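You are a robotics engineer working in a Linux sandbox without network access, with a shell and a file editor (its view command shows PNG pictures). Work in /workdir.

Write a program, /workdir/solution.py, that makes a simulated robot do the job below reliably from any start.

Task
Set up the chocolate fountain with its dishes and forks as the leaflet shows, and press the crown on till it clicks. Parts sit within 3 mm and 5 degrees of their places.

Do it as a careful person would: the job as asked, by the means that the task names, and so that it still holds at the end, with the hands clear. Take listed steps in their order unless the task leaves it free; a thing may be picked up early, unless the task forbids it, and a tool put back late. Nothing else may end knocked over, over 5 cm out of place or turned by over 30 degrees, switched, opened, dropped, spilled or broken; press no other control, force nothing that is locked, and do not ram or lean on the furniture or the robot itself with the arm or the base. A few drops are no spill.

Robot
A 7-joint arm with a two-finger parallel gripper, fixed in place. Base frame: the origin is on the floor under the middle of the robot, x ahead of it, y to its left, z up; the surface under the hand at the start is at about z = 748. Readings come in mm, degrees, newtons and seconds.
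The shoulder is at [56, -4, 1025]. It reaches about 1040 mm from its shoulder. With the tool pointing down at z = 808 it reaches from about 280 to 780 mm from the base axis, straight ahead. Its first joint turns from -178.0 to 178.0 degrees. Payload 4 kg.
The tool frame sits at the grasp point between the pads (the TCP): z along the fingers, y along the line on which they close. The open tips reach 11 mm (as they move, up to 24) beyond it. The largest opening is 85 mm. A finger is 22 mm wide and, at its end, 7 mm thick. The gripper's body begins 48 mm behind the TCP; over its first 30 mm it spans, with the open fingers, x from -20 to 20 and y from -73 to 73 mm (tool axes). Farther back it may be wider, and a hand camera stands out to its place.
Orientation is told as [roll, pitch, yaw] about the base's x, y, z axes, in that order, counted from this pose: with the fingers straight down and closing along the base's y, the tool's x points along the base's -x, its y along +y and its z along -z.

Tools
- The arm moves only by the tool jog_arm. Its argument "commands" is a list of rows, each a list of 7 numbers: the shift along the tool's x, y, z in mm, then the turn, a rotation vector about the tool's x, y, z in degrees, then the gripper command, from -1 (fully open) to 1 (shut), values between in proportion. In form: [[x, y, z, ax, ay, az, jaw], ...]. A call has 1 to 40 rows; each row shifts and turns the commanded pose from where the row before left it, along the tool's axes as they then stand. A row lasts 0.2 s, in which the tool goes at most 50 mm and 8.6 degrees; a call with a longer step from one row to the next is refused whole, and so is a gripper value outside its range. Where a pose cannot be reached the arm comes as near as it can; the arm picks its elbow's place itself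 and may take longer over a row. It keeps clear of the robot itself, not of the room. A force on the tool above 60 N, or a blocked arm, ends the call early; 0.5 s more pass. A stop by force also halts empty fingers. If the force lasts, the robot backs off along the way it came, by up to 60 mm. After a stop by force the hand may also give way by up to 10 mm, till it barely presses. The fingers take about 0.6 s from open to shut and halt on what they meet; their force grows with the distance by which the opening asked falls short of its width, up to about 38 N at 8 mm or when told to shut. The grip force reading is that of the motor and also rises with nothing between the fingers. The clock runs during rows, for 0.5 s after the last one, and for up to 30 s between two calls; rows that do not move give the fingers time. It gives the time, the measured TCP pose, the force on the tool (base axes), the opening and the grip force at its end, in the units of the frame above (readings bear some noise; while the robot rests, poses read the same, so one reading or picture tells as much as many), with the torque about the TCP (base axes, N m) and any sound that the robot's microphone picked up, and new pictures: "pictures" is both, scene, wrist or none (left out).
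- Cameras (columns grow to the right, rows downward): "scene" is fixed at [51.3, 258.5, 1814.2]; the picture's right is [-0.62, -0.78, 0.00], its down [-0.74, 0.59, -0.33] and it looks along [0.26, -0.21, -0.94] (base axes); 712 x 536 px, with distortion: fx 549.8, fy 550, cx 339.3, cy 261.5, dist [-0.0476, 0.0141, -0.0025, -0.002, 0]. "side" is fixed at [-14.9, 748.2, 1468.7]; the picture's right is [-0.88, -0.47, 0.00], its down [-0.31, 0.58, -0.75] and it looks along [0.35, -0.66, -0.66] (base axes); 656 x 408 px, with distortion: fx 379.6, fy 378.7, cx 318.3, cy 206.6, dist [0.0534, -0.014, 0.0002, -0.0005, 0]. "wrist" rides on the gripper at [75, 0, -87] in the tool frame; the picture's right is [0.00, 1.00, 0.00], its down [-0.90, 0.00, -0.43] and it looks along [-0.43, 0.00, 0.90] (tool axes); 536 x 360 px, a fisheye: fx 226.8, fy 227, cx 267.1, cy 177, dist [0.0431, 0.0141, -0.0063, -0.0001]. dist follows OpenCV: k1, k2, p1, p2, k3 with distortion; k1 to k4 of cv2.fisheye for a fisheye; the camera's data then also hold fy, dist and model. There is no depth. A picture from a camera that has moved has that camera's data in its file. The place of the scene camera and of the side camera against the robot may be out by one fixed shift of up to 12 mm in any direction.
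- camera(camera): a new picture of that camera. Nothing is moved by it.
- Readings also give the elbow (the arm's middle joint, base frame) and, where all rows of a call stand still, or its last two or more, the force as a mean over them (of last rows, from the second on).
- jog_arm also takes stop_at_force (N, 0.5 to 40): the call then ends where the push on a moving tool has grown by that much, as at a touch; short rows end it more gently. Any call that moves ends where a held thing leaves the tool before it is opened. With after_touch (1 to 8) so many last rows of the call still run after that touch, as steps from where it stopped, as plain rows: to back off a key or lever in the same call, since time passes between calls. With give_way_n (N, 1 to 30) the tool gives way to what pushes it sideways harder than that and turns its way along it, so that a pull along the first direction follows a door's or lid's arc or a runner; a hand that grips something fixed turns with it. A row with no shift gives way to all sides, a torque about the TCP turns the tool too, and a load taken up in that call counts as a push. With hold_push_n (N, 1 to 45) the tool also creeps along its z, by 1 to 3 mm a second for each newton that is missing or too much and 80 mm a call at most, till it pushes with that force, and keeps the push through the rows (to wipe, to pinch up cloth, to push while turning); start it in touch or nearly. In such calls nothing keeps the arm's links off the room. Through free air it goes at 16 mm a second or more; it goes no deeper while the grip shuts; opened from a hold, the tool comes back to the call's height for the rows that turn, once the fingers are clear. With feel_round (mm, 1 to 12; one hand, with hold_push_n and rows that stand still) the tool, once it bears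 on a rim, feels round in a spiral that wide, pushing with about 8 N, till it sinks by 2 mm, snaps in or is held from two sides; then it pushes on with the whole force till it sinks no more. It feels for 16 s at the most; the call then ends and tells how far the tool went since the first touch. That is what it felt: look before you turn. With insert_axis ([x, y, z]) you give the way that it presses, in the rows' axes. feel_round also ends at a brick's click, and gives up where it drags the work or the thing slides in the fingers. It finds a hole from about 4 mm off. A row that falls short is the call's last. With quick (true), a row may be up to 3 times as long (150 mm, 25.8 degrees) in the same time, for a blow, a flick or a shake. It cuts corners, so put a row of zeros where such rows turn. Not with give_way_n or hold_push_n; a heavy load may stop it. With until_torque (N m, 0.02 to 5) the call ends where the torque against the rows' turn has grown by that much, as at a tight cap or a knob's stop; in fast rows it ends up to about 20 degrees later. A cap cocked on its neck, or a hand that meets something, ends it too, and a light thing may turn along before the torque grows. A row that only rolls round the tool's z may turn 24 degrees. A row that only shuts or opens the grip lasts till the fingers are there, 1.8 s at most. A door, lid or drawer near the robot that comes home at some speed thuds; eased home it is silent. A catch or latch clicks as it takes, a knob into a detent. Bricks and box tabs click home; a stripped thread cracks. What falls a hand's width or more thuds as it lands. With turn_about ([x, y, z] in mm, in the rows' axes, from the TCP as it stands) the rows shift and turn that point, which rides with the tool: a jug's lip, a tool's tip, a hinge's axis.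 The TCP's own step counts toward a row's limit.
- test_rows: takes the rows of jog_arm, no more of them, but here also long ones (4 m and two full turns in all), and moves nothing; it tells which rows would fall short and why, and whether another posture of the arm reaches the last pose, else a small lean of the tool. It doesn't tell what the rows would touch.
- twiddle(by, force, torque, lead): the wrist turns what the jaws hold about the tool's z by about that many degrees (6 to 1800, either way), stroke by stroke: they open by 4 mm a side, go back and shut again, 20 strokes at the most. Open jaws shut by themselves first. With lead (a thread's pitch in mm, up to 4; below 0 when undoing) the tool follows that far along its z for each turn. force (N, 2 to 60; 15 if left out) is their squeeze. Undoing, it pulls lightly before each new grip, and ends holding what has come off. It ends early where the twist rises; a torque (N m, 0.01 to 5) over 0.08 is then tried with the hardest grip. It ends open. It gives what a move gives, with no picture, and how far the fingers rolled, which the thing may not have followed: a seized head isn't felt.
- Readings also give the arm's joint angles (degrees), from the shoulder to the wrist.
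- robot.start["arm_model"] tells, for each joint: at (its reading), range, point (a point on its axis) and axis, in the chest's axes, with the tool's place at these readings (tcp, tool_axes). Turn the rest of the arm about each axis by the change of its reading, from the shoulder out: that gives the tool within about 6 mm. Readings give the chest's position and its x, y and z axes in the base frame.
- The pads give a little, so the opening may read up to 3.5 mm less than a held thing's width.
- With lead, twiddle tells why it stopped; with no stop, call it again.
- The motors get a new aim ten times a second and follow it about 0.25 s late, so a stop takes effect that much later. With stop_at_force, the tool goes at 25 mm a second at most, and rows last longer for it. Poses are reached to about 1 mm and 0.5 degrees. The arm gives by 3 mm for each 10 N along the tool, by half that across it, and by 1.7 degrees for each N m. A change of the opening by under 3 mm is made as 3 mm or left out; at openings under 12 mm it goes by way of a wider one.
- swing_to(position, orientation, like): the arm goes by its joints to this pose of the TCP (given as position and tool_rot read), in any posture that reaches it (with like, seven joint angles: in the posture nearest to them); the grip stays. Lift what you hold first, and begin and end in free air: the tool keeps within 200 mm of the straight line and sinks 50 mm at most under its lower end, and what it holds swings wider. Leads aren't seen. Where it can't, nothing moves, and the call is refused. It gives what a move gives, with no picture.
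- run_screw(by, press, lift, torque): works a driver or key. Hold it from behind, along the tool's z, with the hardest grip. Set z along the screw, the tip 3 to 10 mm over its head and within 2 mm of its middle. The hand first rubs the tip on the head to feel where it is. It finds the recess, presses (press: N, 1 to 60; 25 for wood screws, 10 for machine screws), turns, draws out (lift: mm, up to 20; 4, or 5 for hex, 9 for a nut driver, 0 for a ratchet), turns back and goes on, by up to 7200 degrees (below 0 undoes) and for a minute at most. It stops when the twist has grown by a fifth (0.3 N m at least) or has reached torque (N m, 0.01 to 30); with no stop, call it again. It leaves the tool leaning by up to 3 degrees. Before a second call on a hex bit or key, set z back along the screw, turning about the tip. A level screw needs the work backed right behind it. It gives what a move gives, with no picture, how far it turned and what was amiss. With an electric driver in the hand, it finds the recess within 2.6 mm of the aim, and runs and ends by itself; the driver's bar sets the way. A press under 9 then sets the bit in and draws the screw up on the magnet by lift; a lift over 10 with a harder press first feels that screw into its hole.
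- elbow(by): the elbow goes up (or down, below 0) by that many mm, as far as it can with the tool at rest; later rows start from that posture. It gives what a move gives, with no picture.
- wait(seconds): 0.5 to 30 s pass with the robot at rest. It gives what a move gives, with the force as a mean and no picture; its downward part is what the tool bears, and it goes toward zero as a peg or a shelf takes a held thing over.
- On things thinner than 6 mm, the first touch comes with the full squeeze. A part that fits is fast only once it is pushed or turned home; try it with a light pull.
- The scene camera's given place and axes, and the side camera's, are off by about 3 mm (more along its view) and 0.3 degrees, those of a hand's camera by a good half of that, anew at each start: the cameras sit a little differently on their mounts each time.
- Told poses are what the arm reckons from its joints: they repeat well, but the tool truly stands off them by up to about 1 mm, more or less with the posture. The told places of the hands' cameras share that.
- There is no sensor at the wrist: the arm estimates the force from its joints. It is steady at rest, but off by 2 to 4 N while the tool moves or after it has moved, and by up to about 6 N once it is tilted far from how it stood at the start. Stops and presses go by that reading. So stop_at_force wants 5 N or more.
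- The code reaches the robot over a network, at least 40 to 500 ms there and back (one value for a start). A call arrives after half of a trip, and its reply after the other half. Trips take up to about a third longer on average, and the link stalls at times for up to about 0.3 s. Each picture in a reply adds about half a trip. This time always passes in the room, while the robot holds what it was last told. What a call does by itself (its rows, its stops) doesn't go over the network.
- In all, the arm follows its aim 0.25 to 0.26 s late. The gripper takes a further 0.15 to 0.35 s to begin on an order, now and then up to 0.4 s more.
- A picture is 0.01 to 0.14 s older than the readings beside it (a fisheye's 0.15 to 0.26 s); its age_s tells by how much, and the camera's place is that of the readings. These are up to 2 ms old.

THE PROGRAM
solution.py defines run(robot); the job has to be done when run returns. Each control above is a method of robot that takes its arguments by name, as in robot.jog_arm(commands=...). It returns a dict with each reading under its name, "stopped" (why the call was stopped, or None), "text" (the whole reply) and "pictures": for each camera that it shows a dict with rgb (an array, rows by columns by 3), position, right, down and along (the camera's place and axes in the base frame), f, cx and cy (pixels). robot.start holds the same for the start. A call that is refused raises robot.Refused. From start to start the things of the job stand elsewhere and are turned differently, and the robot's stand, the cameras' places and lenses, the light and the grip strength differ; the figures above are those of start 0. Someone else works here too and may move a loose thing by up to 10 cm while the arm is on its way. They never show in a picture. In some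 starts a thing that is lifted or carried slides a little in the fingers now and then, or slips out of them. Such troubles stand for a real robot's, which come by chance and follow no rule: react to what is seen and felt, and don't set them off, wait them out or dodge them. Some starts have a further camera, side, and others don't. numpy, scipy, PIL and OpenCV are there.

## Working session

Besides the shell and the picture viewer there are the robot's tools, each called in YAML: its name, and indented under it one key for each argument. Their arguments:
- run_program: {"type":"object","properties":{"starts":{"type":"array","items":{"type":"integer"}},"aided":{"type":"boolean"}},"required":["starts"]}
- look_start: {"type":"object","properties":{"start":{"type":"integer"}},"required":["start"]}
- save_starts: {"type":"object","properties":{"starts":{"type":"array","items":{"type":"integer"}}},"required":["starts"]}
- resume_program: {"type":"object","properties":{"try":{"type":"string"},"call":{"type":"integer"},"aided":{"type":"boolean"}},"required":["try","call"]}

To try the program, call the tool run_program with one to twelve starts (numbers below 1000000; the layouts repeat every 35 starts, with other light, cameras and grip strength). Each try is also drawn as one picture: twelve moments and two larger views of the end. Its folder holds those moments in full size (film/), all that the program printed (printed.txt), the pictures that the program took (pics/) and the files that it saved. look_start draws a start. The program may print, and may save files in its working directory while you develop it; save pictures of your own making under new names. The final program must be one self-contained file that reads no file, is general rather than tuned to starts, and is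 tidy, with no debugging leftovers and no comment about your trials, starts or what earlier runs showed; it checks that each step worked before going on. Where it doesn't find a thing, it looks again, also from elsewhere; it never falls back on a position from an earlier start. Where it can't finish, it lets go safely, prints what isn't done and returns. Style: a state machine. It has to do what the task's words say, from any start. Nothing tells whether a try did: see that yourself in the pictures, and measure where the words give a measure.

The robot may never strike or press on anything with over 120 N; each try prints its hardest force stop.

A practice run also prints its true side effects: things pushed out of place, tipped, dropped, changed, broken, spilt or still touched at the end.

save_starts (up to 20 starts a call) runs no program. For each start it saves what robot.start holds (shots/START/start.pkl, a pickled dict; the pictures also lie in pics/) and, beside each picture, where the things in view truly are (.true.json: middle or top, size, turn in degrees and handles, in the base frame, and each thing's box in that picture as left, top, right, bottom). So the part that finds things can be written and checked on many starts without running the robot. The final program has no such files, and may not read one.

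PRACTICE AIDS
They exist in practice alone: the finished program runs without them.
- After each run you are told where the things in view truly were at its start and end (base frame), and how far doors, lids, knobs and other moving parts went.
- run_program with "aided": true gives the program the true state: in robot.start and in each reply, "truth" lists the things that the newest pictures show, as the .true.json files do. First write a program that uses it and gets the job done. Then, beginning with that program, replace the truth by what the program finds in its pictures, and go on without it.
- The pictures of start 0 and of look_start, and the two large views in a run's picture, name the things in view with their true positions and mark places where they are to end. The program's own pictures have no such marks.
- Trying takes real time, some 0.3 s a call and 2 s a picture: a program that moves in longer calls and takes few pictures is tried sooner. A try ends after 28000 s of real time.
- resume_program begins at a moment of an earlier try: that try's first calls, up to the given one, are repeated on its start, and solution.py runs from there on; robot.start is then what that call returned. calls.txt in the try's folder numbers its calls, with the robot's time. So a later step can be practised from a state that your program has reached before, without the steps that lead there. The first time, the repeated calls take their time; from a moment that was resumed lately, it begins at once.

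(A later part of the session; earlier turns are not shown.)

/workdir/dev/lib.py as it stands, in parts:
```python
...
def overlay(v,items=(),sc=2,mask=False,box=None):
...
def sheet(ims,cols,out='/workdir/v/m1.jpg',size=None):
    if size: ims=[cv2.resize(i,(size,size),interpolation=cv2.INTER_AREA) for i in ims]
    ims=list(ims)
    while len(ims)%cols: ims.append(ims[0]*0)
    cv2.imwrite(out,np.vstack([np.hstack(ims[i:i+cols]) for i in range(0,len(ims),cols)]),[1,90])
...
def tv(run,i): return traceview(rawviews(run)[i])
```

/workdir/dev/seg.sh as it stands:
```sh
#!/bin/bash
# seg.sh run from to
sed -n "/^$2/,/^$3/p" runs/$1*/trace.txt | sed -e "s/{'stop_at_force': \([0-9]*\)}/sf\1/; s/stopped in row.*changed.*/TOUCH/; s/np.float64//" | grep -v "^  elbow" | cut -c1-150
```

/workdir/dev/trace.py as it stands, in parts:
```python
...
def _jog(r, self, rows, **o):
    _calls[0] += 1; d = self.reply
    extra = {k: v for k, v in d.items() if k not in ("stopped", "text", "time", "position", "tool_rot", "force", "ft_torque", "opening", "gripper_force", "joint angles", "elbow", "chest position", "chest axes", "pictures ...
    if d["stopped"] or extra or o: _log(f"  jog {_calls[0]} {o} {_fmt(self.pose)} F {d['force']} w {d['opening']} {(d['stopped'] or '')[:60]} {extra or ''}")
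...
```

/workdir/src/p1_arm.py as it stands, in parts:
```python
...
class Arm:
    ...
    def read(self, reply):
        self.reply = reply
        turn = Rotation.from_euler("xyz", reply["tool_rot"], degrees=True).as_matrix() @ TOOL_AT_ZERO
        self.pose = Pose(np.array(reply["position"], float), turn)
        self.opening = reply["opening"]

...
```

```bash
cd /workdir; python dev/sum.py runs/014*
```

```text
== runs/014_start101
 v3 tray True 0.64 [220.  488.8 748.3] 44.9 ERR [-2.3  0.6  0.3]
FIND_TRAY  -> SURVEY t=18 call 10 cpu 1 J3 -19.0
 v47 held 0.44 foot change [-0.3 -0.1 -0. ] swing 0.0 ERR [-0.4  0.4  2.6] truetilt 0
CARRY middle tier -> INSERT t=324 call 170 cpu 68 J3 -8.4
 v50 seated middle tier 0.30 [ -1.8   1.5 124.2] tilt 0.0 ERR [-0.5  0.6  1. ] truetilt 0
CHECK middle tier -> NEXT_PART t=345 call 183 cpu 68 J3 -9.4
 v55 held 0.44 foot change [-0.2 -0.1  0.1] swing 0.1 ERR [-0.2 -0.6  0.1] truetilt 0
CARRY small tier -> INSERT t=379 call 203 cpu 74 J3 -10.5
 v77 ## The fingers missed the banana dish.
 v77 jog 301 sf8 [-160.3 -459.8   60.2] tilt 162.1 F [0.5, -1.1, 0.8] w 64.0 stopped in row 8: the force on the tool changed by as much a
TAKE banana dish -> FIND_PART t=527 call 302 cpu 80 J3 7.2
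 v80 ## The fingers missed the banana dish.
 v80 jog 316 sf8 [-165.5 -466.5   81.8] tilt 161.3 F [1.0, -1.1, 0.9] w 64.3 stopped in row 2: the force on the tool changed by as much a
TAKE banana dish -> FIND_PART t=547 call 317 cpu 81 J3 -1.1
 v139 seated fudge dish 0.34 [-125.5  -96.2    7.6] tilt 0.0 ERR [ 1.   1.  -0.1] truetilt 0
 v139 seated green fork 0.00 None
 v139 seated purple fork 0.29 [ -52.2 -108.4   15.8] tilt 0.0 ERR [ 0.4  0.2 -1.2] truetilt 0
FINAL_CHECK purple fork -> FINISH t=911 call 540 cpu 93 J3 -14.9
== runs/014_start76
 v3 tray True 0.65 [327.6 379.8 747.4] 45.0 ERR [-0.6 -2.5 -0.6]
FIND_TRAY  -> SURVEY t=20 call 10 cpu 1 J3 -7.9
 v36 measure 0.63 [70. 56.] [-124.8  219.4   14.7] tilt 0.0 ERR [ 0.6 -0.4  3.2] truetilt 0
FIND_PART large tier -> TAKE t=214 call 119 cpu 58 J3 -16.0
 v50 seated middle tier 0.32 [ -1.1   0.1 124.1] tilt 0.0 ERR [-1.2 -0.3  0.9] truetilt 0
CHECK middle tier -> NEXT_PART t=309 call 176 cpu 67 J3 -11.3
 v133 seated purple fork 0.29 [ -51.8 -107.9   16.1] tilt 0.0 ERR [-0.7 -0.7 -0.9] truetilt 1
FINAL_CHECK purple fork -> FINISH t=784 call 499 cpu 93 J3 -23.3
== runs/014_start82
 v3 tray True 0.69 [327.  523.6 743.2] 45.3 ERR [-1.1  0.2 -4.8]
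 v3 tray True 0.69 [326.7 523.5 743.3] 45.3 ERR [-1.5  0.1 -4.7]
 v3 tray True 0.67 [326.8 521.5 743.3] 45.3 ERR [-1.4 -1.9 -4.7]
FIND_TRAY  -> SURVEY t=23 call 11 cpu 1 J3 -20.9
 v50 seated middle tier 0.33 [  2.1  -0.8 123.7] tilt 0.0 ERR [-0.5 -0.8  0.5] truetilt 1
CHECK middle tier -> NEXT_PART t=346 call 178 cpu 67 J3 -3.7
 v63 held 0.57 foot change [-0.8  0.2  2.9] swing 0.7 ERR [-0.1  0.4  0.6] truetilt 2
CARRY crown -> INSERT t=431 call 226 cpu 79 J3 -4.2
 v79 held 0.70 foot change [-3.5  0.5  4.8] swing 2.8 ERR [-0.1 -2.8 -0.7] truetilt 0
CARRY banana dish -> INSERT t=543 call 298 cpu 81 J3 -7.0
 v80 held 0.72 foot change [0.1 0.1 0. ] swing 0.1 ERR [ 0.1 -2.9 -1.4] truetilt 2
INSERT banana dish -> CHECK t=557 call 307 cpu 82 J3 -7.9
 v84 measure 0.03 [0. 5.] [-132.6 -203.6   10.9] tilt 0.0 ERR [-35.9 -43.2  -0.8] truetilt 0
FIND_PART marshmallow dish -> FIND_PART t=574 call 320 cpu 84 J3 6.3
 v107 held 0.74 foot change [-1.5  0.6  0.1] swing 1.8 ERR [-0.1 -0.7  3.6] truetilt 0
CARRY green fork -> INSERT t=706 call 398 cpu 90 J3 -5.3
 v108 held 0.72 foot change [ 0.1  0.  -0. ] swing 0.0 ERR [-0.1 -0.7  3.9] truetilt 2
INSERT green fork -> CHECK t=718 call 405 cpu 90 J3 -4.2
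 v137 seated green fork 0.00 None
 v137 seated blue fork 0.56 [-52.8 107.7  15.5] tilt 0.0 ERR [-1.5 -2.3 -1.5] truetilt 2
 v137 seated purple fork 0.30 [ -52.4 -107.5   15.6] tilt 0.0 ERR [-1.3 -0.5 -1.4] truetilt 1
FINAL_CHECK purple fork -> FINISH t=898 call 517 cpu 95 J3 -9.9
== runs/014_start87
 v3 tray True 0.69 [293.  558.1 743.3] 45.1 ERR [ 0.8 -0.3 -4.7]
 v3 tray True 0.70 [293.7 558.9 743.3] 45.2 ERR [ 1.5  0.5 -4.7]
 v3 tray True 0.70 [293.8 558.  743.1] 45.2 ERR [ 1.6 -0.3 -4.9]
FIND_TRAY  -> SURVEY t=24 call 11 cpu 1 J3 -3.1
 v10 search banana dish 0.17 [-128.8   96.1    5.4] tilt 20.0 ERR [-376.6  437.6    1.5] truetilt 87
SURVEY  -> NEXT_PART t=47 call 27 cpu 43 J3 11.9
 v touches 2
INSERT middle tier -> CHECK t=366 call 188 cpu 67 J3 -12.8
FIND_PART banana dish -> FIND_PART t=563 call 306 cpu 94 J3 13.3
 v84 ## The fingers missed the banana dish.
 v84 jog 318 sf8 [-172.4 -497.6   65.9] tilt 120.0 F [-3.5, -3.5, 0.5] w 64.4 stopped in row 4: the force on the tool changed by as much a
TAKE banana dish -> FIND_PART t=601 call 319 cpu 97 J3 -11.5
 v86 plan Plan(lean=45, spin=np.float64(-180.0), opening=64, spot=array([ 59.3, 834.6, 761.4])) [-42.7 -42.7   1.8]
 v86 SHORT [-165.6 -487.4   80.9] tilt 138.1 goal [-168.  -493.9   77.1] tilt 137.3 [-1.4, 58.5, 6.2, 67.8, -29.2, 90.4, -23.8] chest axes: [[1.0, 0.0, 0.0003], [0.0, 1.0, -0.
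 v86 SHORT [-164.  -497.5  295.7] tilt 136.7 goal [-165.6 -487.4  300. ] tilt 138.1 [-3.1, 48.2, 5.4, 48.6, -31.4, 117.8, -39.6] chest axes: [[1.0, 0.0, 0.0], [0.0, 1.0, 0.0],
 v86 jog 334 {} [-153.9 -505.1  142.8] tilt 153.3 F [0.7, -0.9, -1.8] w 64.4 stopped in row 19: the force on the tool passed its limit at {'stops so far': '1, the hardest at 6
 v86 jog 335 {} [-167.3 -493.9  170.1] tilt 137.1 F [2.0, 0.8, 1.1] w 64.4  {'stops so far': '1, the hardest at 62 N'}
 v86 jog 336 {} [-165.6 -488.3   82.2] tilt 138.4 F [-6.8, 6.4, 10.1] w 64.4  {'stops so far': '1, the hardest at 62 N'}
 v86 SHORT [-165.6 -488.3   82.2] tilt 138.4 goal [-168.  -493.9   77.1] tilt 137.3 [-3.6, 58.2, 1.9, 67.9, -26.3, 89.0, -26.3] stops so far: 1, the hardest at 62 N
 v86 jog 337 {} [-164.3 -499.3  297.3] tilt 137.0 F [0.9, 0.2, 0.1] w 64.4  {'stops so far': '1, the hardest at 62 N'}
 v86 SHORT [-164.3 -499.3  297.3] tilt 137.0 goal [-165.6 -488.3  300. ] tilt 138.4 [-5.0, 47.8, 1.2, 48.8, -29.1, 116.6, -41.4] stops so far: 1, the hardest at 62 N
 v86 jog 334 {} [-153.9 -505.1  142.8] tilt 153.3 F [0.7, -0.9, -1.8] w 64.4 stopped in row 19: the force on the tool passed its limit at {'stops so far': '1, the hardest at 6
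TAKE banana dish -> FIND_PART t=650 call 338 cpu 100 J3 -0.9
 v86 jog 339 {} [-163.9 -499.4  299.8] tilt 165.2 F [1.5, 1.1, -0.2] w 85.3  {'stops so far': '1, the hardest at 62 N'}
 v86 jog 340 {} [-157.4 -407.6   90.6] tilt 167.8 F [1.3, 1.1, -0.7] w 85.3  {'stops so far': '1, the hardest at 62 N'}
 v87 jog 342 {} [-224.  -513.    90.4] tilt 167.8 F [-0.4, 1.1, 1.4] w 85.3  {'stops so far': '1, the hardest at 62 N'}
FIND_PART banana dish -> TAKE t=657 call 343 cpu 100 J3 -7.3
 v88 plan Plan(lean=50, spin=np.float64(-157.5), opening=64, spot=array([ 59.3, 834.6, 761.4])) [-40.6 -36.2  24.2]
 v88 jog 344 {} [-223.9 -512.9   90.5] tilt 167.8 F [-0.4, 1.0, 1.4] w 64.4  {'stops so far': '1, the hardest at 62 N'}
 v88 jog 345 {} [-187.8 -494.3  104.2] tilt 137.5 F [0.9, -0.2, 0.1] w 64.4  {'stops so far': '1, the hardest at 62 N'}
 v88 jog 346 {} [-187.8 -494.3   73.7] tilt 137.5 F [-0.3, 0.7, 0.3] w 64.4  {'stops so far': '1, the hardest at 62 N'}
 v89 jog 348 {} [-188.1 -494.8   74.9] tilt 138.1 F [0.8, 0.4, 0.8] w 64.4  {'stops so far': '1, the hardest at 62 N'}
 v89 jog 350 {} [-170.9 -493.9   37.1] tilt 138.0 F [0.9, -0.3, 4.9] w 47.2  {'stops so far': '1, the hardest at 62 N'}
 v90 jog 352 {} [-183.9 -494.5   63.8] tilt 138.2 F [0.9, 0.8, -0.1] w 47.2  {'stops so far': '1, the hardest at 62 N'}
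TAKE banana dish -> CARRY t=677 call 352 cpu 105 J3 -11.4
 v90 jog 353 {} [  95.  -111.1  184.4] tilt 163.1 F [1.1, 0.5, -0.3] w 47.2  {'stops so far': '1, the hardest at 62 N'}
 v90 jog 354 {} [ 22.4 351.1 184.1] tilt 130.0 F [0.4, -0.8, -2.7] w 47.2  {'stops so far': '1, the hardest at 62 N'}
 v90 jog 355 {} [ 23.4 350.1 102.3] tilt 130.0 F [-1.7, -1.2, -0.6] w 47.2  {'stops so far': '1, the hardest at 62 N'}
CARRY banana dish -> SET_DOWN t=694 call 356 cpu 105 J3 1.1
 v91 jog 357 {} [ 22.  350.1 107. ] tilt 130.0 F [-1.5, -0.2, -1.1] w 47.2  {'stops so far': '1, the hardest at 62 N'}
 v91 jog 358 {} [ 22.7 350.9  78. ] tilt 130.2 F [0.7, -1.5, 0.0] w 47.2  {'stops so far': '1, the hardest at 62 N'}
 v91 jog 360 {} [ 22.4 350.5  52.3] tilt 130.1 F [0.5, 0.1, 1.0] w 57.5  {'stops so far': '1, the hardest at 62 N'}
 v91 jog 361 {} [ 22.  350.8 104.6] tilt 130.1 F [-1.0, -1.0, 0.0] w 57.5  {'stops so far': '1, the hardest at 62 N'}
SET_DOWN banana dish -> FIND_PART t=705 call 361 cpu 105 J3 1.0
 v91 jog 362 {} [ 22.  350.8 104.6] tilt 130.1 F [-1.1, -0.7, 0.0] w 85.3  {'stops so far': '1, the hardest at 62 N'}
 v91 jog 363 {} [-50.6 365.4 274. ] tilt 158.4 F [1.9, -0.1, 1.5] w 85.3  {'stops so far': '1, the hardest at 62 N'}
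 v91 jog 364 {} [-41.3 376.4  93.7] tilt 158.4 F [0.9, -0.2, 0.9] w 85.3  {'stops so far': '1, the hardest at 62 N'}
 v92 jog 366 {} [ 46.5 287.7  94. ] tilt 158.4 F [-1.2, -0.3, -0.1] w 85.3  {'stops so far': '1, the hardest at 62 N'}
FIND_PART banana dish -> TAKE t=715 call 367 cpu 105 J3 -9.9
 v93 jog 368 {} [ 46.3 288.2  94.2] tilt 158.4 F [-1.2, -0.3, 0.1] w 64.4  {'stops so far': '1, the hardest at 62 N'}
 v93 jog 369 {} [ 27.6 356.1  99.8] tilt 155.3 F [-0.7, 0.3, -0.9] w 64.4  {'stops so far': '1, the hardest at 62 N'}
 v93 jog 370 {} [ 28.5 355.2  84.9] tilt 155.3 F [-1.2, 0.8, -0.4] w 64.4  {'stops so far': '1, the hardest at 62 N'}
 v94 jog 372 {} [ 28.  355.9  83.1] tilt 155.1 F [-0.8, 0.8, -0.9] w 64.4  {'stops so far': '1, the hardest at 62 N'}
 v94 jog 374 {} [ 27.6 355.6  51.9] tilt 155.2 F [-1.6, 1.1, 1.7] w 46.8  {'stops so far': '1, the hardest at 62 N'}
 v95 jog 376 {} [ 27.6 356.1  81.6] tilt 155.2 F [-1.9, 1.5, -0.1] w 46.8  {'stops so far': '1, the hardest at 62 N'}
TAKE banana dish -> CARRY t=731 call 376 cpu 108 J3 -8.5
 v95 jog 377 {} [-129.   -37.8  217.7] tilt 155.2 F [-0.8, 0.8, -0.1] w 46.8  {'stops so far': '1, the hardest at 62 N'}
 v95 jog 379 {} [-129.3  -38.1  105. ] tilt 155.2 F [2.0, 1.3, 0.0] w 46.8  {'stops so far': '1, the hardest at 62 N'}
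CARRY banana dish -> INSERT t=742 call 380 cpu 108 J3 -26.6
 v97 jog 383 {} [-128.7  -37.6   62.2] tilt 155.0 F [0.7, 0.2, -0.3] w 46.8  {'stops so far': '1, the hardest at 62 N'}
 v97 jog 385 {} [-128.8  -37.5   48. ] tilt 155.0 F [0.5, -0.7, 1.1] w 58.4  {'stops so far': '1, the hardest at 62 N'}
 v97 jog 386 {} [-128.4  -38.2   99.8] tilt 155.0 F [0.6, -1.1, -0.3] w 58.4  {'stops so far': '1, the hardest at 62 N'}
INSERT banana dish -> CHECK t=753 call 386 cpu 109 J3 -27.6
 v97 jog 387 {} [-128.3  -38.1   99.8] tilt 155.0 F [0.7, -1.0, -0.3] w 85.3  {'stops so far': '1, the hardest at 62 N'}
 v97 jog 388 {} [-177.2   13.    95. ] tilt 168.1 F [1.5, 1.7, 0.2] w 85.3  {'stops so far': '1, the hardest at 62 N'}
 v98 jog 390 {} [-126.  -101.1   94.9] tilt 168.1 F [-1.1, 0.7, 1.7] w 85.3  {'stops so far': '1, the hardest at 62 N'}
CHECK banana dish -> NEXT_PART t=760 call 391 cpu 109 J3 12.0
 v99 jog 392 {} [-215.8 -125.2   99.9] tilt 168.0 F [1.0, 0.0, 1.7] w 85.3  {'stops so far': '1, the hardest at 62 N'}
 v100 jog 395 {} [-201.3 -248.6   99.9] tilt 168.0 F [-1.0, 1.2, -1.0] w 85.3  {'stops so far': '1, the hardest at 62 N'}
FIND_PART marshmallow dish -> TAKE t=766 call 396 cpu 109 J3 14.8
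 v101 jog 397 {} [-201.2 -248.4   99.9] tilt 168.0 F [-1.0, 1.2, -0.9] w 64.4  {'stops so far': '1, the hardest at 62 N'}
 v101 jog 398 {} [-183.4 -183.8  115.8] tilt 165.2 F [1.5, 0.7, 1.2] w 64.4  {'stops so far': '1, the hardest at 62 N'}
 v101 jog 399 {} [-184.2 -184.3   86.2] tilt 165.2 F [-0.6, 0.1, 0.7] w 64.4  {'stops so far': '1, the hardest at 62 N'}
 v102 jog 401 {} [-183.3 -183.2   84.4] tilt 165.2 F [-0.8, -0.1, 1.0] w 64.4  {'stops so far': '1, the hardest at 62 N'}
 v102 jog 402 {} [-184.3 -183.2   84.7] tilt 165.2 F [-0.1, 0.2, 0.9] w 64.4  {'stops so far': '1, the hardest at 62 N'}
 v102 jog 404 {} [-183.9 -183.    52.5] tilt 164.8 F [-0.2, -0.3, 1.5] w 47.2  {'stops so far': '1, the hardest at 62 N'}
 v103 jog 406 {} [-183.8 -182.9   82.3] tilt 164.8 F [-0.5, 0.2, -0.7] w 47.2  {'stops so far': '1, the hardest at 62 N'}
TAKE marshmallow dish -> CARRY t=782 call 406 cpu 111 J3 10.9
 v103 jog 407 {} [-127.4   29.   112.2] tilt 165.2 F [0.9, 0.4, 1.1] w 47.2  {'stops so far': '1, the hardest at 62 N'}
 v103 jog 408 {} [-127.    29.3  105.3] tilt 165.2 F [0.9, 0.8, 1.7] w 47.2  {'stops so far': '1, the hardest at 62 N'}
CARRY marshmallow dish -> INSERT t=787 call 409 cpu 111 J3 1.6
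 v105 jog 412 {} [-127.4   30.2   62.6] tilt 165.2 F [0.3, 1.1, 0.8] w 47.2  {'stops so far': '1, the hardest at 62 N'}
 v105 jog 414 {} [-127.3   29.8   48.5] tilt 165.3 F [0.0, -0.3, 2.2] w 58.4  {'stops so far': '1, the hardest at 62 N'}
 v105 jog 415 {} [-126.8   29.9  100.5] tilt 165.3 F [-0.2, 0.1, -0.8] w 58.4  {'stops so far': '1, the hardest at 62 N'}
INSERT marshmallow dish -> CHECK t=798 call 415 cpu 112 J3 0.0
 v105 jog 416 {} [-126.8   29.8  100.5] tilt 165.3 F [-0.2, 0.1, -0.9] w 85.3  {'stops so far': '1, the hardest at 62 N'}
 v105 jog 417 {} [-181.6   70.8  110.1] tilt 168.2 F [1.1, 1.7, -1.1] w 85.3  {'stops so far': '1, the hardest at 62 N'}
 v105 jog 418 {} [-181.5   70.2   95.2] tilt 168.3 F [-0.6, 0.2, -1.1] w 85.3  {'stops so far': '1, the hardest at 62 N'}
 v106 jog 420 {} [-98.5 -48.7 150.6] tilt 168.3 F [-0.6, 0.0, 1.0] w 85.3  {'stops so far': '1, the hardest at 62 N'}
CHECK marshmallow dish -> NEXT_PART t=806 call 421 cpu 112 J3 12.7
 v107 jog 422 {} [-205.8 -249.4  190. ] tilt 178.1 F [0.1, 0.5, -0.2] w 85.3  {'stops so far': '1, the hardest at 62 N'}
 v107 jog 424 {} [-205.5 -249.9  100.2] tilt 178.3 F [1.2, -0.8, 1.3] w 85.3  {'stops so far': '1, the hardest at 62 N'}
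 v108 jog 426 {} [-234.2 -370.9  100.4] tilt 178.3 F [0.8, -0.2, 0.1] w 85.3  {'stops so far': '1, the hardest at 62 N'}
FIND_PART strawberry dish -> TAKE t=815 call 428 cpu 112 J3 25.4
 v109 jog 429 {} [-234.2 -370.9  100.4] tilt 178.3 F [0.7, -0.3, 0.1] w 64.4  {'stops so far': '1, the hardest at 62 N'}
 v109 jog 430 {} [-211.2 -314.3  115. ] tilt 161.7 F [-0.3, -0.8, 0.4] w 64.4  {'stops so far': '1, the hardest at 62 N'}
 v109 jog 431 {} [-210.6 -314.3   84.7] tilt 161.8 F [1.4, -0.2, -0.4] w 64.4  {'stops so far': '1, the hardest at 62 N'}
 v110 jog 433 {} [-212.  -314.1   85. ] tilt 161.7 F [1.4, 0.2, 0.1] w 64.4  {'stops so far': '1, the hardest at 62 N'}
 v110 jog 434 {} [-212.4 -314.4   83.3] tilt 161.3 F [1.2, 0.2, 0.0] w 64.4  {'stops so far': '1, the hardest at 62 N'}
 v110 jog 435 {} [-212.3 -314.3   83.4] tilt 161.2 F [1.2, 0.1, -0.1] w 64.4  {'stops so far': '1, the hardest at 62 N'}
 v110 jog 436 {} [-213.6 -314.2   83.7] tilt 161.2 F [1.4, -0.3, -0.3] w 64.4  {'stops so far': '1, the hardest at 62 N'}
 v110 jog 438 {} [-213.1 -312.6   44.1] tilt 161.3 F [0.6, 0.0, 1.6] w 46.8  {'stops so far': '1, the hardest at 62 N'}
 v111 jog 440 {} [-212.9 -313.5   74.1] tilt 161.3 F [0.3, -1.0, -1.8] w 46.8  {'stops so far': '1, the hardest at 62 N'}
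TAKE strawberry dish -> CARRY t=833 call 440 cpu 113 J3 -12.4
 v111 jog 441 {} [-123.9   97.1  163.6] tilt 179.3 F [0.5, -0.2, 1.3] w 46.8  {'stops so far': '1, the hardest at 62 N'}
 v111 jog 442 {} [-124.2   96.3  103.9] tilt 179.3 F [0.2, 0.2, -1.2] w 46.8  {'stops so far': '1, the hardest at 62 N'}
CARRY strawberry dish -> INSERT t=842 call 443 cpu 113 J3 7.1
 v113 jog 446 {} [-125.7   97.    60.2] tilt 179.3 F [0.8, 2.3, 0.0] w 46.8  {'stops so far': '1, the hardest at 62 N'}
 v113 jog 448 {} [-125.1   96.7   47.7] tilt 179.3 F [0.9, 0.8, 0.2] w 58.0  {'stops so far': '1, the hardest at 62 N'}
 v113 jog 449 {} [-124.9   97.1   99.6] tilt 179.3 F [0.5, 0.7, 2.0] w 58.0  {'stops so far': '1, the hardest at 62 N'}
INSERT strawberry dish -> CHECK t=853 call 449 cpu 114 J3 5.9
 v113 jog 450 {} [-125.    97.1   99.5] tilt 178.9 F [0.3, 1.2, 1.6] w 85.3  {'stops so far': '1, the hardest at 62 N'}
 v113 jog 451 {} [-186.   128.5   95.5] tilt 168.0 F [0.4, -0.1, 0.6] w 85.3  {'stops so far': '1, the hardest at 62 N'}
 v114 jog 453 {} [-112.1   10.1  127.3] tilt 158.2 F [0.4, 0.2, 0.2] w 85.3  {'stops so far': '1, the hardest at 62 N'}
CHECK strawberry dish -> NEXT_PART t=859 call 454 cpu 114 J3 -1.0
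 v115 jog 455 {} [ -55.  -195.3  188.4] tilt 167.9 F [0.3, 1.0, -0.9] w 85.3  {'stops so far': '1, the hardest at 62 N'}
 v115 jog 457 {} [ -54.5 -194.5  155.7] tilt 167.9 F [1.2, 0.3, 0.4] w 85.3  {'stops so far': '1, the hardest at 62 N'}
 v116 jog 459 {} [ -65.1 -334.9  156.8] tilt 167.9 F [1.7, 1.8, 1.3] w 85.3  {'stops so far': '1, the hardest at 62 N'}
FIND_PART green fork -> TAKE t=867 call 460 cpu 114 J3 17.4
 v117 jog 461 {} [ -65.1 -334.5  157. ] tilt 167.9 F [1.8, 1.8, 1.3] w 28.4  {'stops so far': '1, the hardest at 62 N'}
 v117 jog 462 {} [ -36.2 -265.9  171.7] tilt 175.0 F [0.5, 0.5, -0.4] w 28.4  {'stops so far': '1, the hardest at 62 N'}
 v117 jog 463 {} [ -36.2 -266.1  159.7] tilt 174.9 F [0.3, 1.8, 1.3] w 28.4  {'stops so far': '1, the hardest at 62 N'}
 v118 jog 465 {} [ -37.2 -266.8  158. ] tilt 175.0 F [0.4, 2.0, 0.4] w 28.4  {'stops so far': '1, the hardest at 62 N'}
 v118 jog 467 {} [ -36.7 -266.9  111.8] tilt 175.0 F [1.3, 0.3, 0.6] w 12.7  {'stops so far': '1, the hardest at 62 N'}
 v119 jog 469 {} [ -37.2 -266.9  177.4] tilt 175.0 F [0.4, 0.1, -0.7] w 12.7  {'stops so far': '1, the hardest at 62 N'}
TAKE green fork -> CARRY t=882 call 469 cpu 115 J3 20.1
 v119 jog 470 {} [ -4.5  93.1 342.1] tilt 175.1 F [0.6, -0.8, 0.6] w 12.7  {'stops so far': '1, the hardest at 62 N'}
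 v119 jog 471 {} [ 22.  108.2 183.3] tilt 175.1 F [-0.3, -0.1, -1.1] w 12.7  {'stops so far': '1, the hardest at 62 N'}
CARRY green fork -> INSERT t=893 call 472 cpu 115 J3 11.2
 v121 jog 475 {} [ 22.4 107.9 173.6] tilt 175.1 F [-0.7, 0.2, -0.3] w 12.7  {'stops so far': '1, the hardest at 62 N'}
 v121 jog 476 {} [ 21.8 107.4 173. ] tilt 174.9 F [-0.2, 0.3, -0.6] w 12.7  {'stops so far': '1, the hardest at 62 N'}
 v121 jog 478 {} [ 21.7 107.4 114.1] tilt 174.9 F [-0.2, -0.1, 1.6] w 22.4  {'stops so far': '1, the hardest at 62 N'}
 v121 jog 479 {} [ 21.7 107.4 220.7] tilt 174.9 F [0.6, 0.2, -0.9] w 22.4  {'stops so far': '1, the hardest at 62 N'}
INSERT green fork -> CHECK t=906 call 479 cpu 115 J3 9.6
 v121 jog 480 {} [ 21.8 107.4 220.8] tilt 174.9 F [0.6, 0.3, -1.0] w 85.3  {'stops so far': '1, the hardest at 62 N'}
 v121 jog 481 {} [-34.6 156.7 156.8] tilt 167.8 F [-0.3, -0.6, -0.3] w 85.3  {'stops so far': '1, the hardest at 62 N'}
 v122 jog 483 {} [ 57.6  40.1 177.2] tilt 177.8 F [0.4, 1.5, 0.8] w 85.3  {'stops so far': '1, the hardest at 62 N'}
CHECK green fork -> NEXT_PART t=913 call 484 cpu 115 J3 9.5
 v123 jog 485 {} [ -40.3 -323.7  246.7] tilt 167.7 F [0.1, 0.2, 0.8] w 85.3  {'stops so far': '1, the hardest at 62 N'}
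 v123 jog 487 {} [ -39.3 -324.1  155.8] tilt 167.7 F [0.2, 1.4, -1.0] w 85.3  {'stops so far': '1, the hardest at 62 N'}
 v124 jog 489 {} [ -83.1 -457.   156.9] tilt 167.7 F [-0.3, -0.2, -0.6] w 85.3  {'stops so far': '1, the hardest at 62 N'}
FIND_PART blue fork -> TAKE t=922 call 490 cpu 116 J3 18.2
 v125 jog 491 {} [ -83.  -456.7  156.7] tilt 167.7 F [-0.1, -0.5, -0.5] w 29.3  {'stops so far': '1, the hardest at 62 N'}
 v125 jog 492 {} [ -39.5 -398.   172.5] tilt 174.7 F [1.4, 1.4, 1.3] w 29.3  {'stops so far': '1, the hardest at 62 N'}
 v125 jog 493 {} [ -39.8 -397.9  159.8] tilt 174.9 F [0.8, 2.1, 1.4] w 29.3  {'stops so far': '1, the hardest at 62 N'}
 v126 jog 495 {} [ -38.7 -398.2  157.9] tilt 175.0 F [1.4, 2.3, 1.3] w 29.3  {'stops so far': '1, the hardest at 62 N'}
 v126 jog 497 {} [ -38.8 -398.4  112.3] tilt 175.0 F [0.2, 0.0, 2.7] w 12.7  {'stops so far': '1, the hardest at 62 N'}
 v127 jog 499 {} [ -38.9 -398.3  177.4] tilt 175.0 F [-0.6, 0.3, 0.2] w 12.7  {'stops so far': '1, the hardest at 62 N'}
TAKE blue fork -> CARRY t=937 call 499 cpu 116 J3 18.7
 v127 jog 500 {} [-33.9  63.  342.6] tilt 174.4 F [1.3, 0.7, -1.6] w 12.7  {'stops so far': '1, the hardest at 62 N'}
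 v127 jog 501 {} [-54.2 107.2 342. ] tilt 174.6 F [0.3, -0.5, 0.3] w 12.7  {'stops so far': '1, the hardest at 62 N'}
 v127 jog 502 {} [-53.9 107.9 183.5] tilt 174.6 F [-0.1, 0.0, 0.5] w 12.7  {'stops so far': '1, the hardest at 62 N'}
CARRY blue fork -> INSERT t=950 call 503 cpu 116 J3 5.7
 v129 jog 506 {} [-53.  106.8 173.6] tilt 175.0 F [-1.2, 0.3, 1.0] w 12.7  {'stops so far': '1, the hardest at 62 N'}
 v129 jog 508 {} [-53.2 107.9 114.4] tilt 175.0 F [0.4, 1.2, -0.5] w 22.4  {'stops so far': '1, the hardest at 62 N'}
 v129 jog 509 {} [-53.2 107.5 221.5] tilt 175.0 F [0.9, 0.7, 0.8] w 22.4  {'stops so far': '1, the hardest at 62 N'}
INSERT blue fork -> CHECK t=962 call 509 cpu 117 J3 4.6
 v129 jog 510 {} [-53.3 107.4 221.1] tilt 175.0 F [1.0, 0.5, 0.8] w 85.3  {'stops so far': '1, the hardest at 62 N'}
 v129 jog 511 {} [-111.5  153.2  155.7] tilt 167.8 F [2.4, 2.1, 1.0] w 85.3  {'stops so far': '1, the hardest at 62 N'}
 v130 jog 513 {} [ -2.5  16.4 248.4] tilt 167.9 F [0.4, -0.2, 1.9] w 85.3  {'stops so far': '1, the hardest at 62 N'}
CHECK blue fork -> NEXT_PART t=969 call 514 cpu 117 J3 4.7
 v131 jog 515 {} [ -64.4 -131.5  230.6] tilt 168.1 F [0.2, 1.4, 0.1] w 85.3  {'stops so far': '1, the hardest at 62 N'}
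 v131 jog 516 {} [ -63.9 -131.5  155.6] tilt 168.0 F [-0.5, -0.1, -0.8] w 85.3  {'stops so far': '1, the hardest at 62 N'}
 v132 jog 518 {} [ -56.3 -271.2  155.4] tilt 167.9 F [-1.2, -1.0, 0.2] w 85.3  {'stops so far': '1, the hardest at 62 N'}
FIND_PART orange fork -> TAKE t=976 call 519 cpu 117 J3 11.6
 v133 jog 520 {} [ -56.2 -271.   155.4] tilt 167.9 F [-1.2, -1.1, 0.1] w 28.8  {'stops so far': '1, the hardest at 62 N'}
 v133 jog 521 {} [ -37.1 -199.9  170.4] tilt 174.8 F [0.6, -1.5, 0.1] w 28.8  {'stops so far': '1, the hardest at 62 N'}
 v133 jog 522 {} [ -36.5 -200.1  158.9] tilt 174.8 F [0.7, -0.2, 0.5] w 28.8  {'stops so far': '1, the hardest at 62 N'}
 v134 jog 524 {} [ -37.9 -201.2  157. ] tilt 174.8 F [0.1, -0.2, 0.5] w 28.8  {'stops so far': '1, the hardest at 62 N'}
 v134 jog 525 {} [ -37.9 -201.2  157. ] tilt 174.8 F [0.1, -0.2, 0.6] w 28.8  {'stops so far': '1, the hardest at 62 N'}
 v134 jog 526 {} [ -37.  -200.7  157. ] tilt 175.3 F [0.1, -0.8, 0.3] w 28.8  {'stops so far': '1, the hardest at 62 N'}
 v134 jog 527 {} [ -36.9 -200.7  157.2] tilt 175.3 F [0.1, -0.6, 0.4] w 28.8  {'stops so far': '1, the hardest at 62 N'}
 v134 jog 529 {} [ -36.6 -201.1  111.4] tilt 175.0 F [0.3, -0.3, 2.5] w 12.7  {'stops so far': '1, the hardest at 62 N'}
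 v135 jog 531 {} [ -37.2 -200.8  176.7] tilt 175.0 F [-1.5, 0.8, -0.2] w 12.7  {'stops so far': '1, the hardest at 62 N'}
TAKE orange fork -> CARRY t=994 call 531 cpu 118 J3 14.1
 v135 jog 532 {} [  21.7 -107.9  191.1] tilt 175.3 F [1.3, 0.4, 0.5] w 12.7  {'stops so far': '1, the hardest at 62 N'}
 v135 jog 533 {} [  21.5 -108.4  181.2] tilt 175.3 F [1.2, 0.2, -0.4] w 12.7  {'stops so far': '1, the hardest at 62 N'}
CARRY orange fork -> INSERT t=998 call 534 cpu 118 J3 10.5
 v137 jog 537 {} [  21.3 -108.6  172. ] tilt 175.3 F [0.8, 1.5, 0.2] w 12.7  {'stops so far': '1, the hardest at 62 N'}
 v137 jog 538 {} [  21.2 -108.1  171.8] tilt 175.1 F [0.5, 1.0, -0.1] w 12.7  {'stops so far': '1, the hardest at 62 N'}
 v137 jog 540 {} [  21.4 -107.9  113.6] tilt 175.1 F [0.8, 0.0, 1.0] w 23.2  {'stops so far': '1, the hardest at 62 N'}
 v137 jog 541 {} [  21.3 -108.6  220.6] tilt 175.1 F [0.9, 0.4, -0.8] w 23.2  {'stops so far': '1, the hardest at 62 N'}
INSERT orange fork -> CHECK t=1011 call 541 cpu 118 J3 9.0
 v137 jog 542 {} [  21.3 -108.7  220. ] tilt 175.1 F [0.9, 0.3, -0.6] w 85.3  {'stops so far': '1, the hardest at 62 N'}
 v137 jog 543 {} [-64.1 -26.  245.4] tilt 148.1 F [0.5, 0.1, -0.3] w 85.3  {'stops so far': '1, the hardest at 62 N'}
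 v137 jog 544 {} [-65.  -27.1 215.1] tilt 148.2 F [1.2, 0.1, 0.2] w 85.3  {'stops so far': '1, the hardest at 62 N'}
 v138 jog 546 {} [  11.7 -181.7  155.5] tilt 168.1 F [0.3, 0.7, 0.0] w 85.3  {'stops so far': '1, the hardest at 62 N'}
CHECK orange fork -> NEXT_PART t=1019 call 547 cpu 118 J3 4.3
 v139 jog 548 {} [ -46.9 -259.5  155.8] tilt 168.1 F [0.6, 0.1, 1.0] w 85.3  {'stops so far': '1, the hardest at 62 N'}
 v140 jog 550 {} [ -74.  -396.1  156. ] tilt 168.2 F [0.3, 2.3, -1.2] w 85.3  {'stops so far': '1, the hardest at 62 N'}
FIND_PART purple fork -> TAKE t=1024 call 551 cpu 118 J3 9.1
 v141 jog 552 {} [ -73.9 -395.9  156.2] tilt 168.1 F [0.5, 2.1, -0.9] w 28.8  {'stops so far': '1, the hardest at 62 N'}
 v141 jog 553 {} [ -38.4 -331.7  170.8] tilt 175.0 F [0.6, 0.5, 0.8] w 28.8  {'stops so far': '1, the hardest at 62 N'}
 v141 jog 554 {} [ -37.7 -331.8  159. ] tilt 174.9 F [-0.2, 1.2, 1.5] w 28.8  {'stops so far': '1, the hardest at 62 N'}
 v142 jog 556 {} [ -37.4 -331.5  157.6] tilt 175.2 F [0.0, 1.2, 0.4] w 28.8  {'stops so far': '1, the hardest at 62 N'}
 v142 jog 558 {} [ -37.5 -331.7  111.3] tilt 175.2 F [0.2, 0.3, 1.0] w 12.7  {'stops so far': '1, the hardest at 62 N'}
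 v143 jog 560 {} [ -37.7 -331.5  176.7] tilt 175.2 F [1.1, 0.2, -1.3] w 12.7  {'stops so far': '1, the hardest at 62 N'}
TAKE purple fork -> CARRY t=1039 call 560 cpu 119 J3 10.0
 v143 jog 561 {} [ -53.5 -108.4  192. ] tilt 175.3 F [-0.1, 0.2, 1.3] w 12.7  {'stops so far': '1, the hardest at 62 N'}
 v143 jog 562 {} [ -52.9 -108.2  181.6] tilt 175.3 F [-1.1, 0.8, 1.3] w 12.7  {'stops so far': '1, the hardest at 62 N'}
CARRY purple fork -> INSERT t=1044 call 563 cpu 119 J3 3.2
 v145 jog 566 {} [ -53.5 -108.3  172.2] tilt 175.3 F [0.0, 0.1, 2.9] w 12.7  {'stops so far': '1, the hardest at 62 N'}
 v145 jog 568 {} [ -53.5 -108.2  113.4] tilt 175.3 F [1.0, 1.9, 1.6] w 22.4  {'stops so far': '1, the hardest at 62 N'}
 v145 jog 569 {} [ -53.  -108.3  220.1] tilt 175.3 F [0.6, 0.1, 0.4] w 22.4  {'stops so far': '1, the hardest at 62 N'}
INSERT purple fork -> CHECK t=1056 call 569 cpu 119 J3 2.3
 v145 jog 570 {} [ -53.1 -108.2  219.7] tilt 175.3 F [0.6, 0.2, 0.3] w 85.3  {'stops so far': '1, the hardest at 62 N'}
 v145 jog 571 {} [-92.6 -46.3 154.7] tilt 168.2 F [-0.1, -0.3, 1.7] w 85.3  {'stops so far': '1, the hardest at 62 N'}
 v146 jog 573 {} [ -59.2 -181.8  154.8] tilt 168.2 F [1.1, 0.1, 1.1] w 85.3  {'stops so far': '1, the hardest at 62 N'}
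CHECK purple fork -> NEXT_PART t=1063 call 574 cpu 119 J3 -0.6
 v147 jog 575 {} [-70.5  71.7 244.4] tilt 160.2 F [0.3, 0.7, 0.3] w 85.3  {'stops so far': '1, the hardest at 62 N'}
 v147 jog 576 {} [-70.2  71.3 201.2] tilt 160.2 F [1.0, 0.8, 1.6] w 84.8  {'stops so far': '1, the hardest at 62 N'}
 v148 jog 578 {} [-142.1  -17.6  181.3] tilt 160.0 F [0.3, 1.5, 0.5] w 85.3  {'stops so far': '1, the hardest at 62 N'}
 v149 jog 580 {} [-74.9 -99.5 180.9] tilt 160.2 F [-0.1, 0.8, -0.3] w 85.3  {'stops so far': '1, the hardest at 62 N'}
 v150 seated green fork 0.00 None
 v150 seated purple fork 0.33 [ -52.5 -107.8   15.6] tilt 0.0 ERR [ 0.8 -0.1 -1.4] truetilt 0
 v150 jog 582 {} [-34.5 156.9 243.9] tilt 168.1 F [1.5, 0.5, -0.8] w 85.3  {'stops so far': '1, the hardest at 62 N'}
 v150 jog 583 {} [-35.  156.1 154.8] tilt 168.0 F [-0.1, 0.8, -1.4] w 85.3  {'stops so far': '1, the hardest at 62 N'}
 v151 jog 585 {} [ 57.5  39.7 175.1] tilt 178.1 F [-0.3, -0.5, 0.8] w 85.3  {'stops so far': '1, the hardest at 62 N'}
FINAL_CHECK purple fork -> FINISH t=1082 call 586 cpu 121 J3 -4.3
 v152 jog 587 {} [ 43.3  33.7 299.5] tilt 178.1 F [0.5, -0.1, 0.2] w 84.8  {'stops so far': '1, the hardest at 62 N'}
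FINISH purple fork -> DONE t=1084 call 587 cpu 121 J3 -4.1
```

```bash
cd /workdir; sed -i 's/"mean force", /"mean force", "stops so far", /' dev/trace.py; cat > dev/t9.py <<'E'
exec(open('dev/lib.py').read())
ims=[]
for run,i in (('014_start87',9),('014_start87',10),('014_start87',84),('014_start101',10),('014_start101',76),('014_start101',80)):
    v=tv(run,i); ims.append(cv2.resize(overlay(v,[],1)[:,38:498],None,fx=1.05,fy=1.05))
sheet(ims,3)
E
python dev/t9.py; dev/seg.sh 014_start101 "NEXT_PART banana" "CARRY banana" | grep -v "view\|stops"; dev/seg.sh 014_start87 "NEXT_PART banana" "TAKE banana" | grep -v "view\|stops"
```

```text
NEXT_PART banana dish -> FIND_PART t=509 call 290 cpu 80 J3 -13.1
  measure 0.81 [75. 87.] [-158.9 -445.     9. ] tilt 22.4 ERR [-0.6 -0.1  0.7] truetilt 23
FIND_PART banana dish -> TAKE t=516 call 295 cpu 80 J3 2.5
  plan Plan(lean=5, spin=(157.5), opening=64, spot=None) [-26.7 -16.4   6.8]
  measure 0.80 [75. 85. 81.] [-159.  -444.8    8.8] tilt 22.8 ERR [-0.7 -0.1  0.6] truetilt 23
  jog 301 sf8 [-160.3 -459.8   60.2] tilt 162.1 F [0.5, -1.1, 0.8] w 64.0 TOUCH
## The fingers missed the banana dish.
TAKE banana dish -> FIND_PART t=527 call 302 cpu 80 J3 7.2
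  measure 0.80 [75. 86.] [-158.7 -445.2    9.3] tilt 22.3 ERR [-0.4 -0.1  1.1] truetilt 23
FIND_PART banana dish -> TAKE t=534 call 307 cpu 80 J3 3.6
  plan Plan(lean=5, spin=(-180.0), opening=64, spot=None) [ -5.2 -12.2  14.5]
  measure 0.80 [75. 81. 83.] [-159.  -445.1    9.1] tilt 22.7 ERR [-0.5 -0.3  0.8] truetilt 23
  jog 316 sf8 [-165.5 -466.5   81.8] tilt 161.3 F [1.0, -1.1, 0.9] w 64.3 TOUCH
## The fingers missed the banana dish.
TAKE banana dish -> FIND_PART t=547 call 317 cpu 81 J3 -1.1
  measure 0.80 [76. 85.] [-158.7 -445.3    9.1] tilt 22.3 ERR [-0.3 -0.1  0.9] truetilt 23
FIND_PART banana dish -> TAKE t=553 call 322 cpu 81 J3 2.4
  plan Plan(lean=5, spin=(135.0), opening=64, spot=None) [-47.7 -17.2  -1.5]
  measure 0.80 [74. 84. 83.] [-158.7 -444.8    9.2] tilt 23.2 ERR [-0.5 -0.   0.9] truetilt 23
  jog 328 sf8 [-158.9 -458.9   44.8] tilt 161.8 F [0.2, -2.6, 0.4] w 64.3  
  grip 47.6 44.9
TAKE banana dish -> CARRY t=567 call 331 cpu 81 J3 11.2
  held 0.56 foot change [ 0.3  0.4 -0.6] swing 0.1 ERR [ 0.5 -1.1 -0.4] truetilt 2
  tray True 0.62 [222.  488.7 748.7] 44.9 ERR [-0.3  0.4  0.7]
CARRY banana dish -> INSERT t=578 call 335 cpu 82 J3 -11.6
NEXT_PART banana dish -> FIND_PART t=538 call 290 cpu 80 J3 -17.9
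  search banana dish 0.65 [-166.4 -454.8   24.1] tilt 87.6 ERR [0.4 1.5 2. ] truetilt 87
FIND_PART banana dish -> FIND_PART t=563 call 306 cpu 94 J3 13.3
  measure 0.60 [65. 57.] [-167.9 -455.6   21.9] tilt 85.8 ERR [-0.1  0.   0.4] truetilt 87
FIND_PART banana dish -> TAKE t=581 call 310 cpu 94 J3 5.7
  plan Plan(lean=-25, spin=(7.5), opening=64, spot=None) [138.4  60.8  -9.2]
  measure 0.58 [69. 52. 57.] [-167.8 -456.1   21.7] tilt 85.1 ERR [ 0.4 -0.2  0.4] truetilt 87
  jog 318 sf8 [-172.4 -497.6   65.9] tilt 120.0 F [-3.5, -3.5, 0.5] w 64.4 TOUCH
## The fingers missed the banana dish.
TAKE banana dish -> FIND_PART t=601 call 319 cpu 97 J3 -11.5
```

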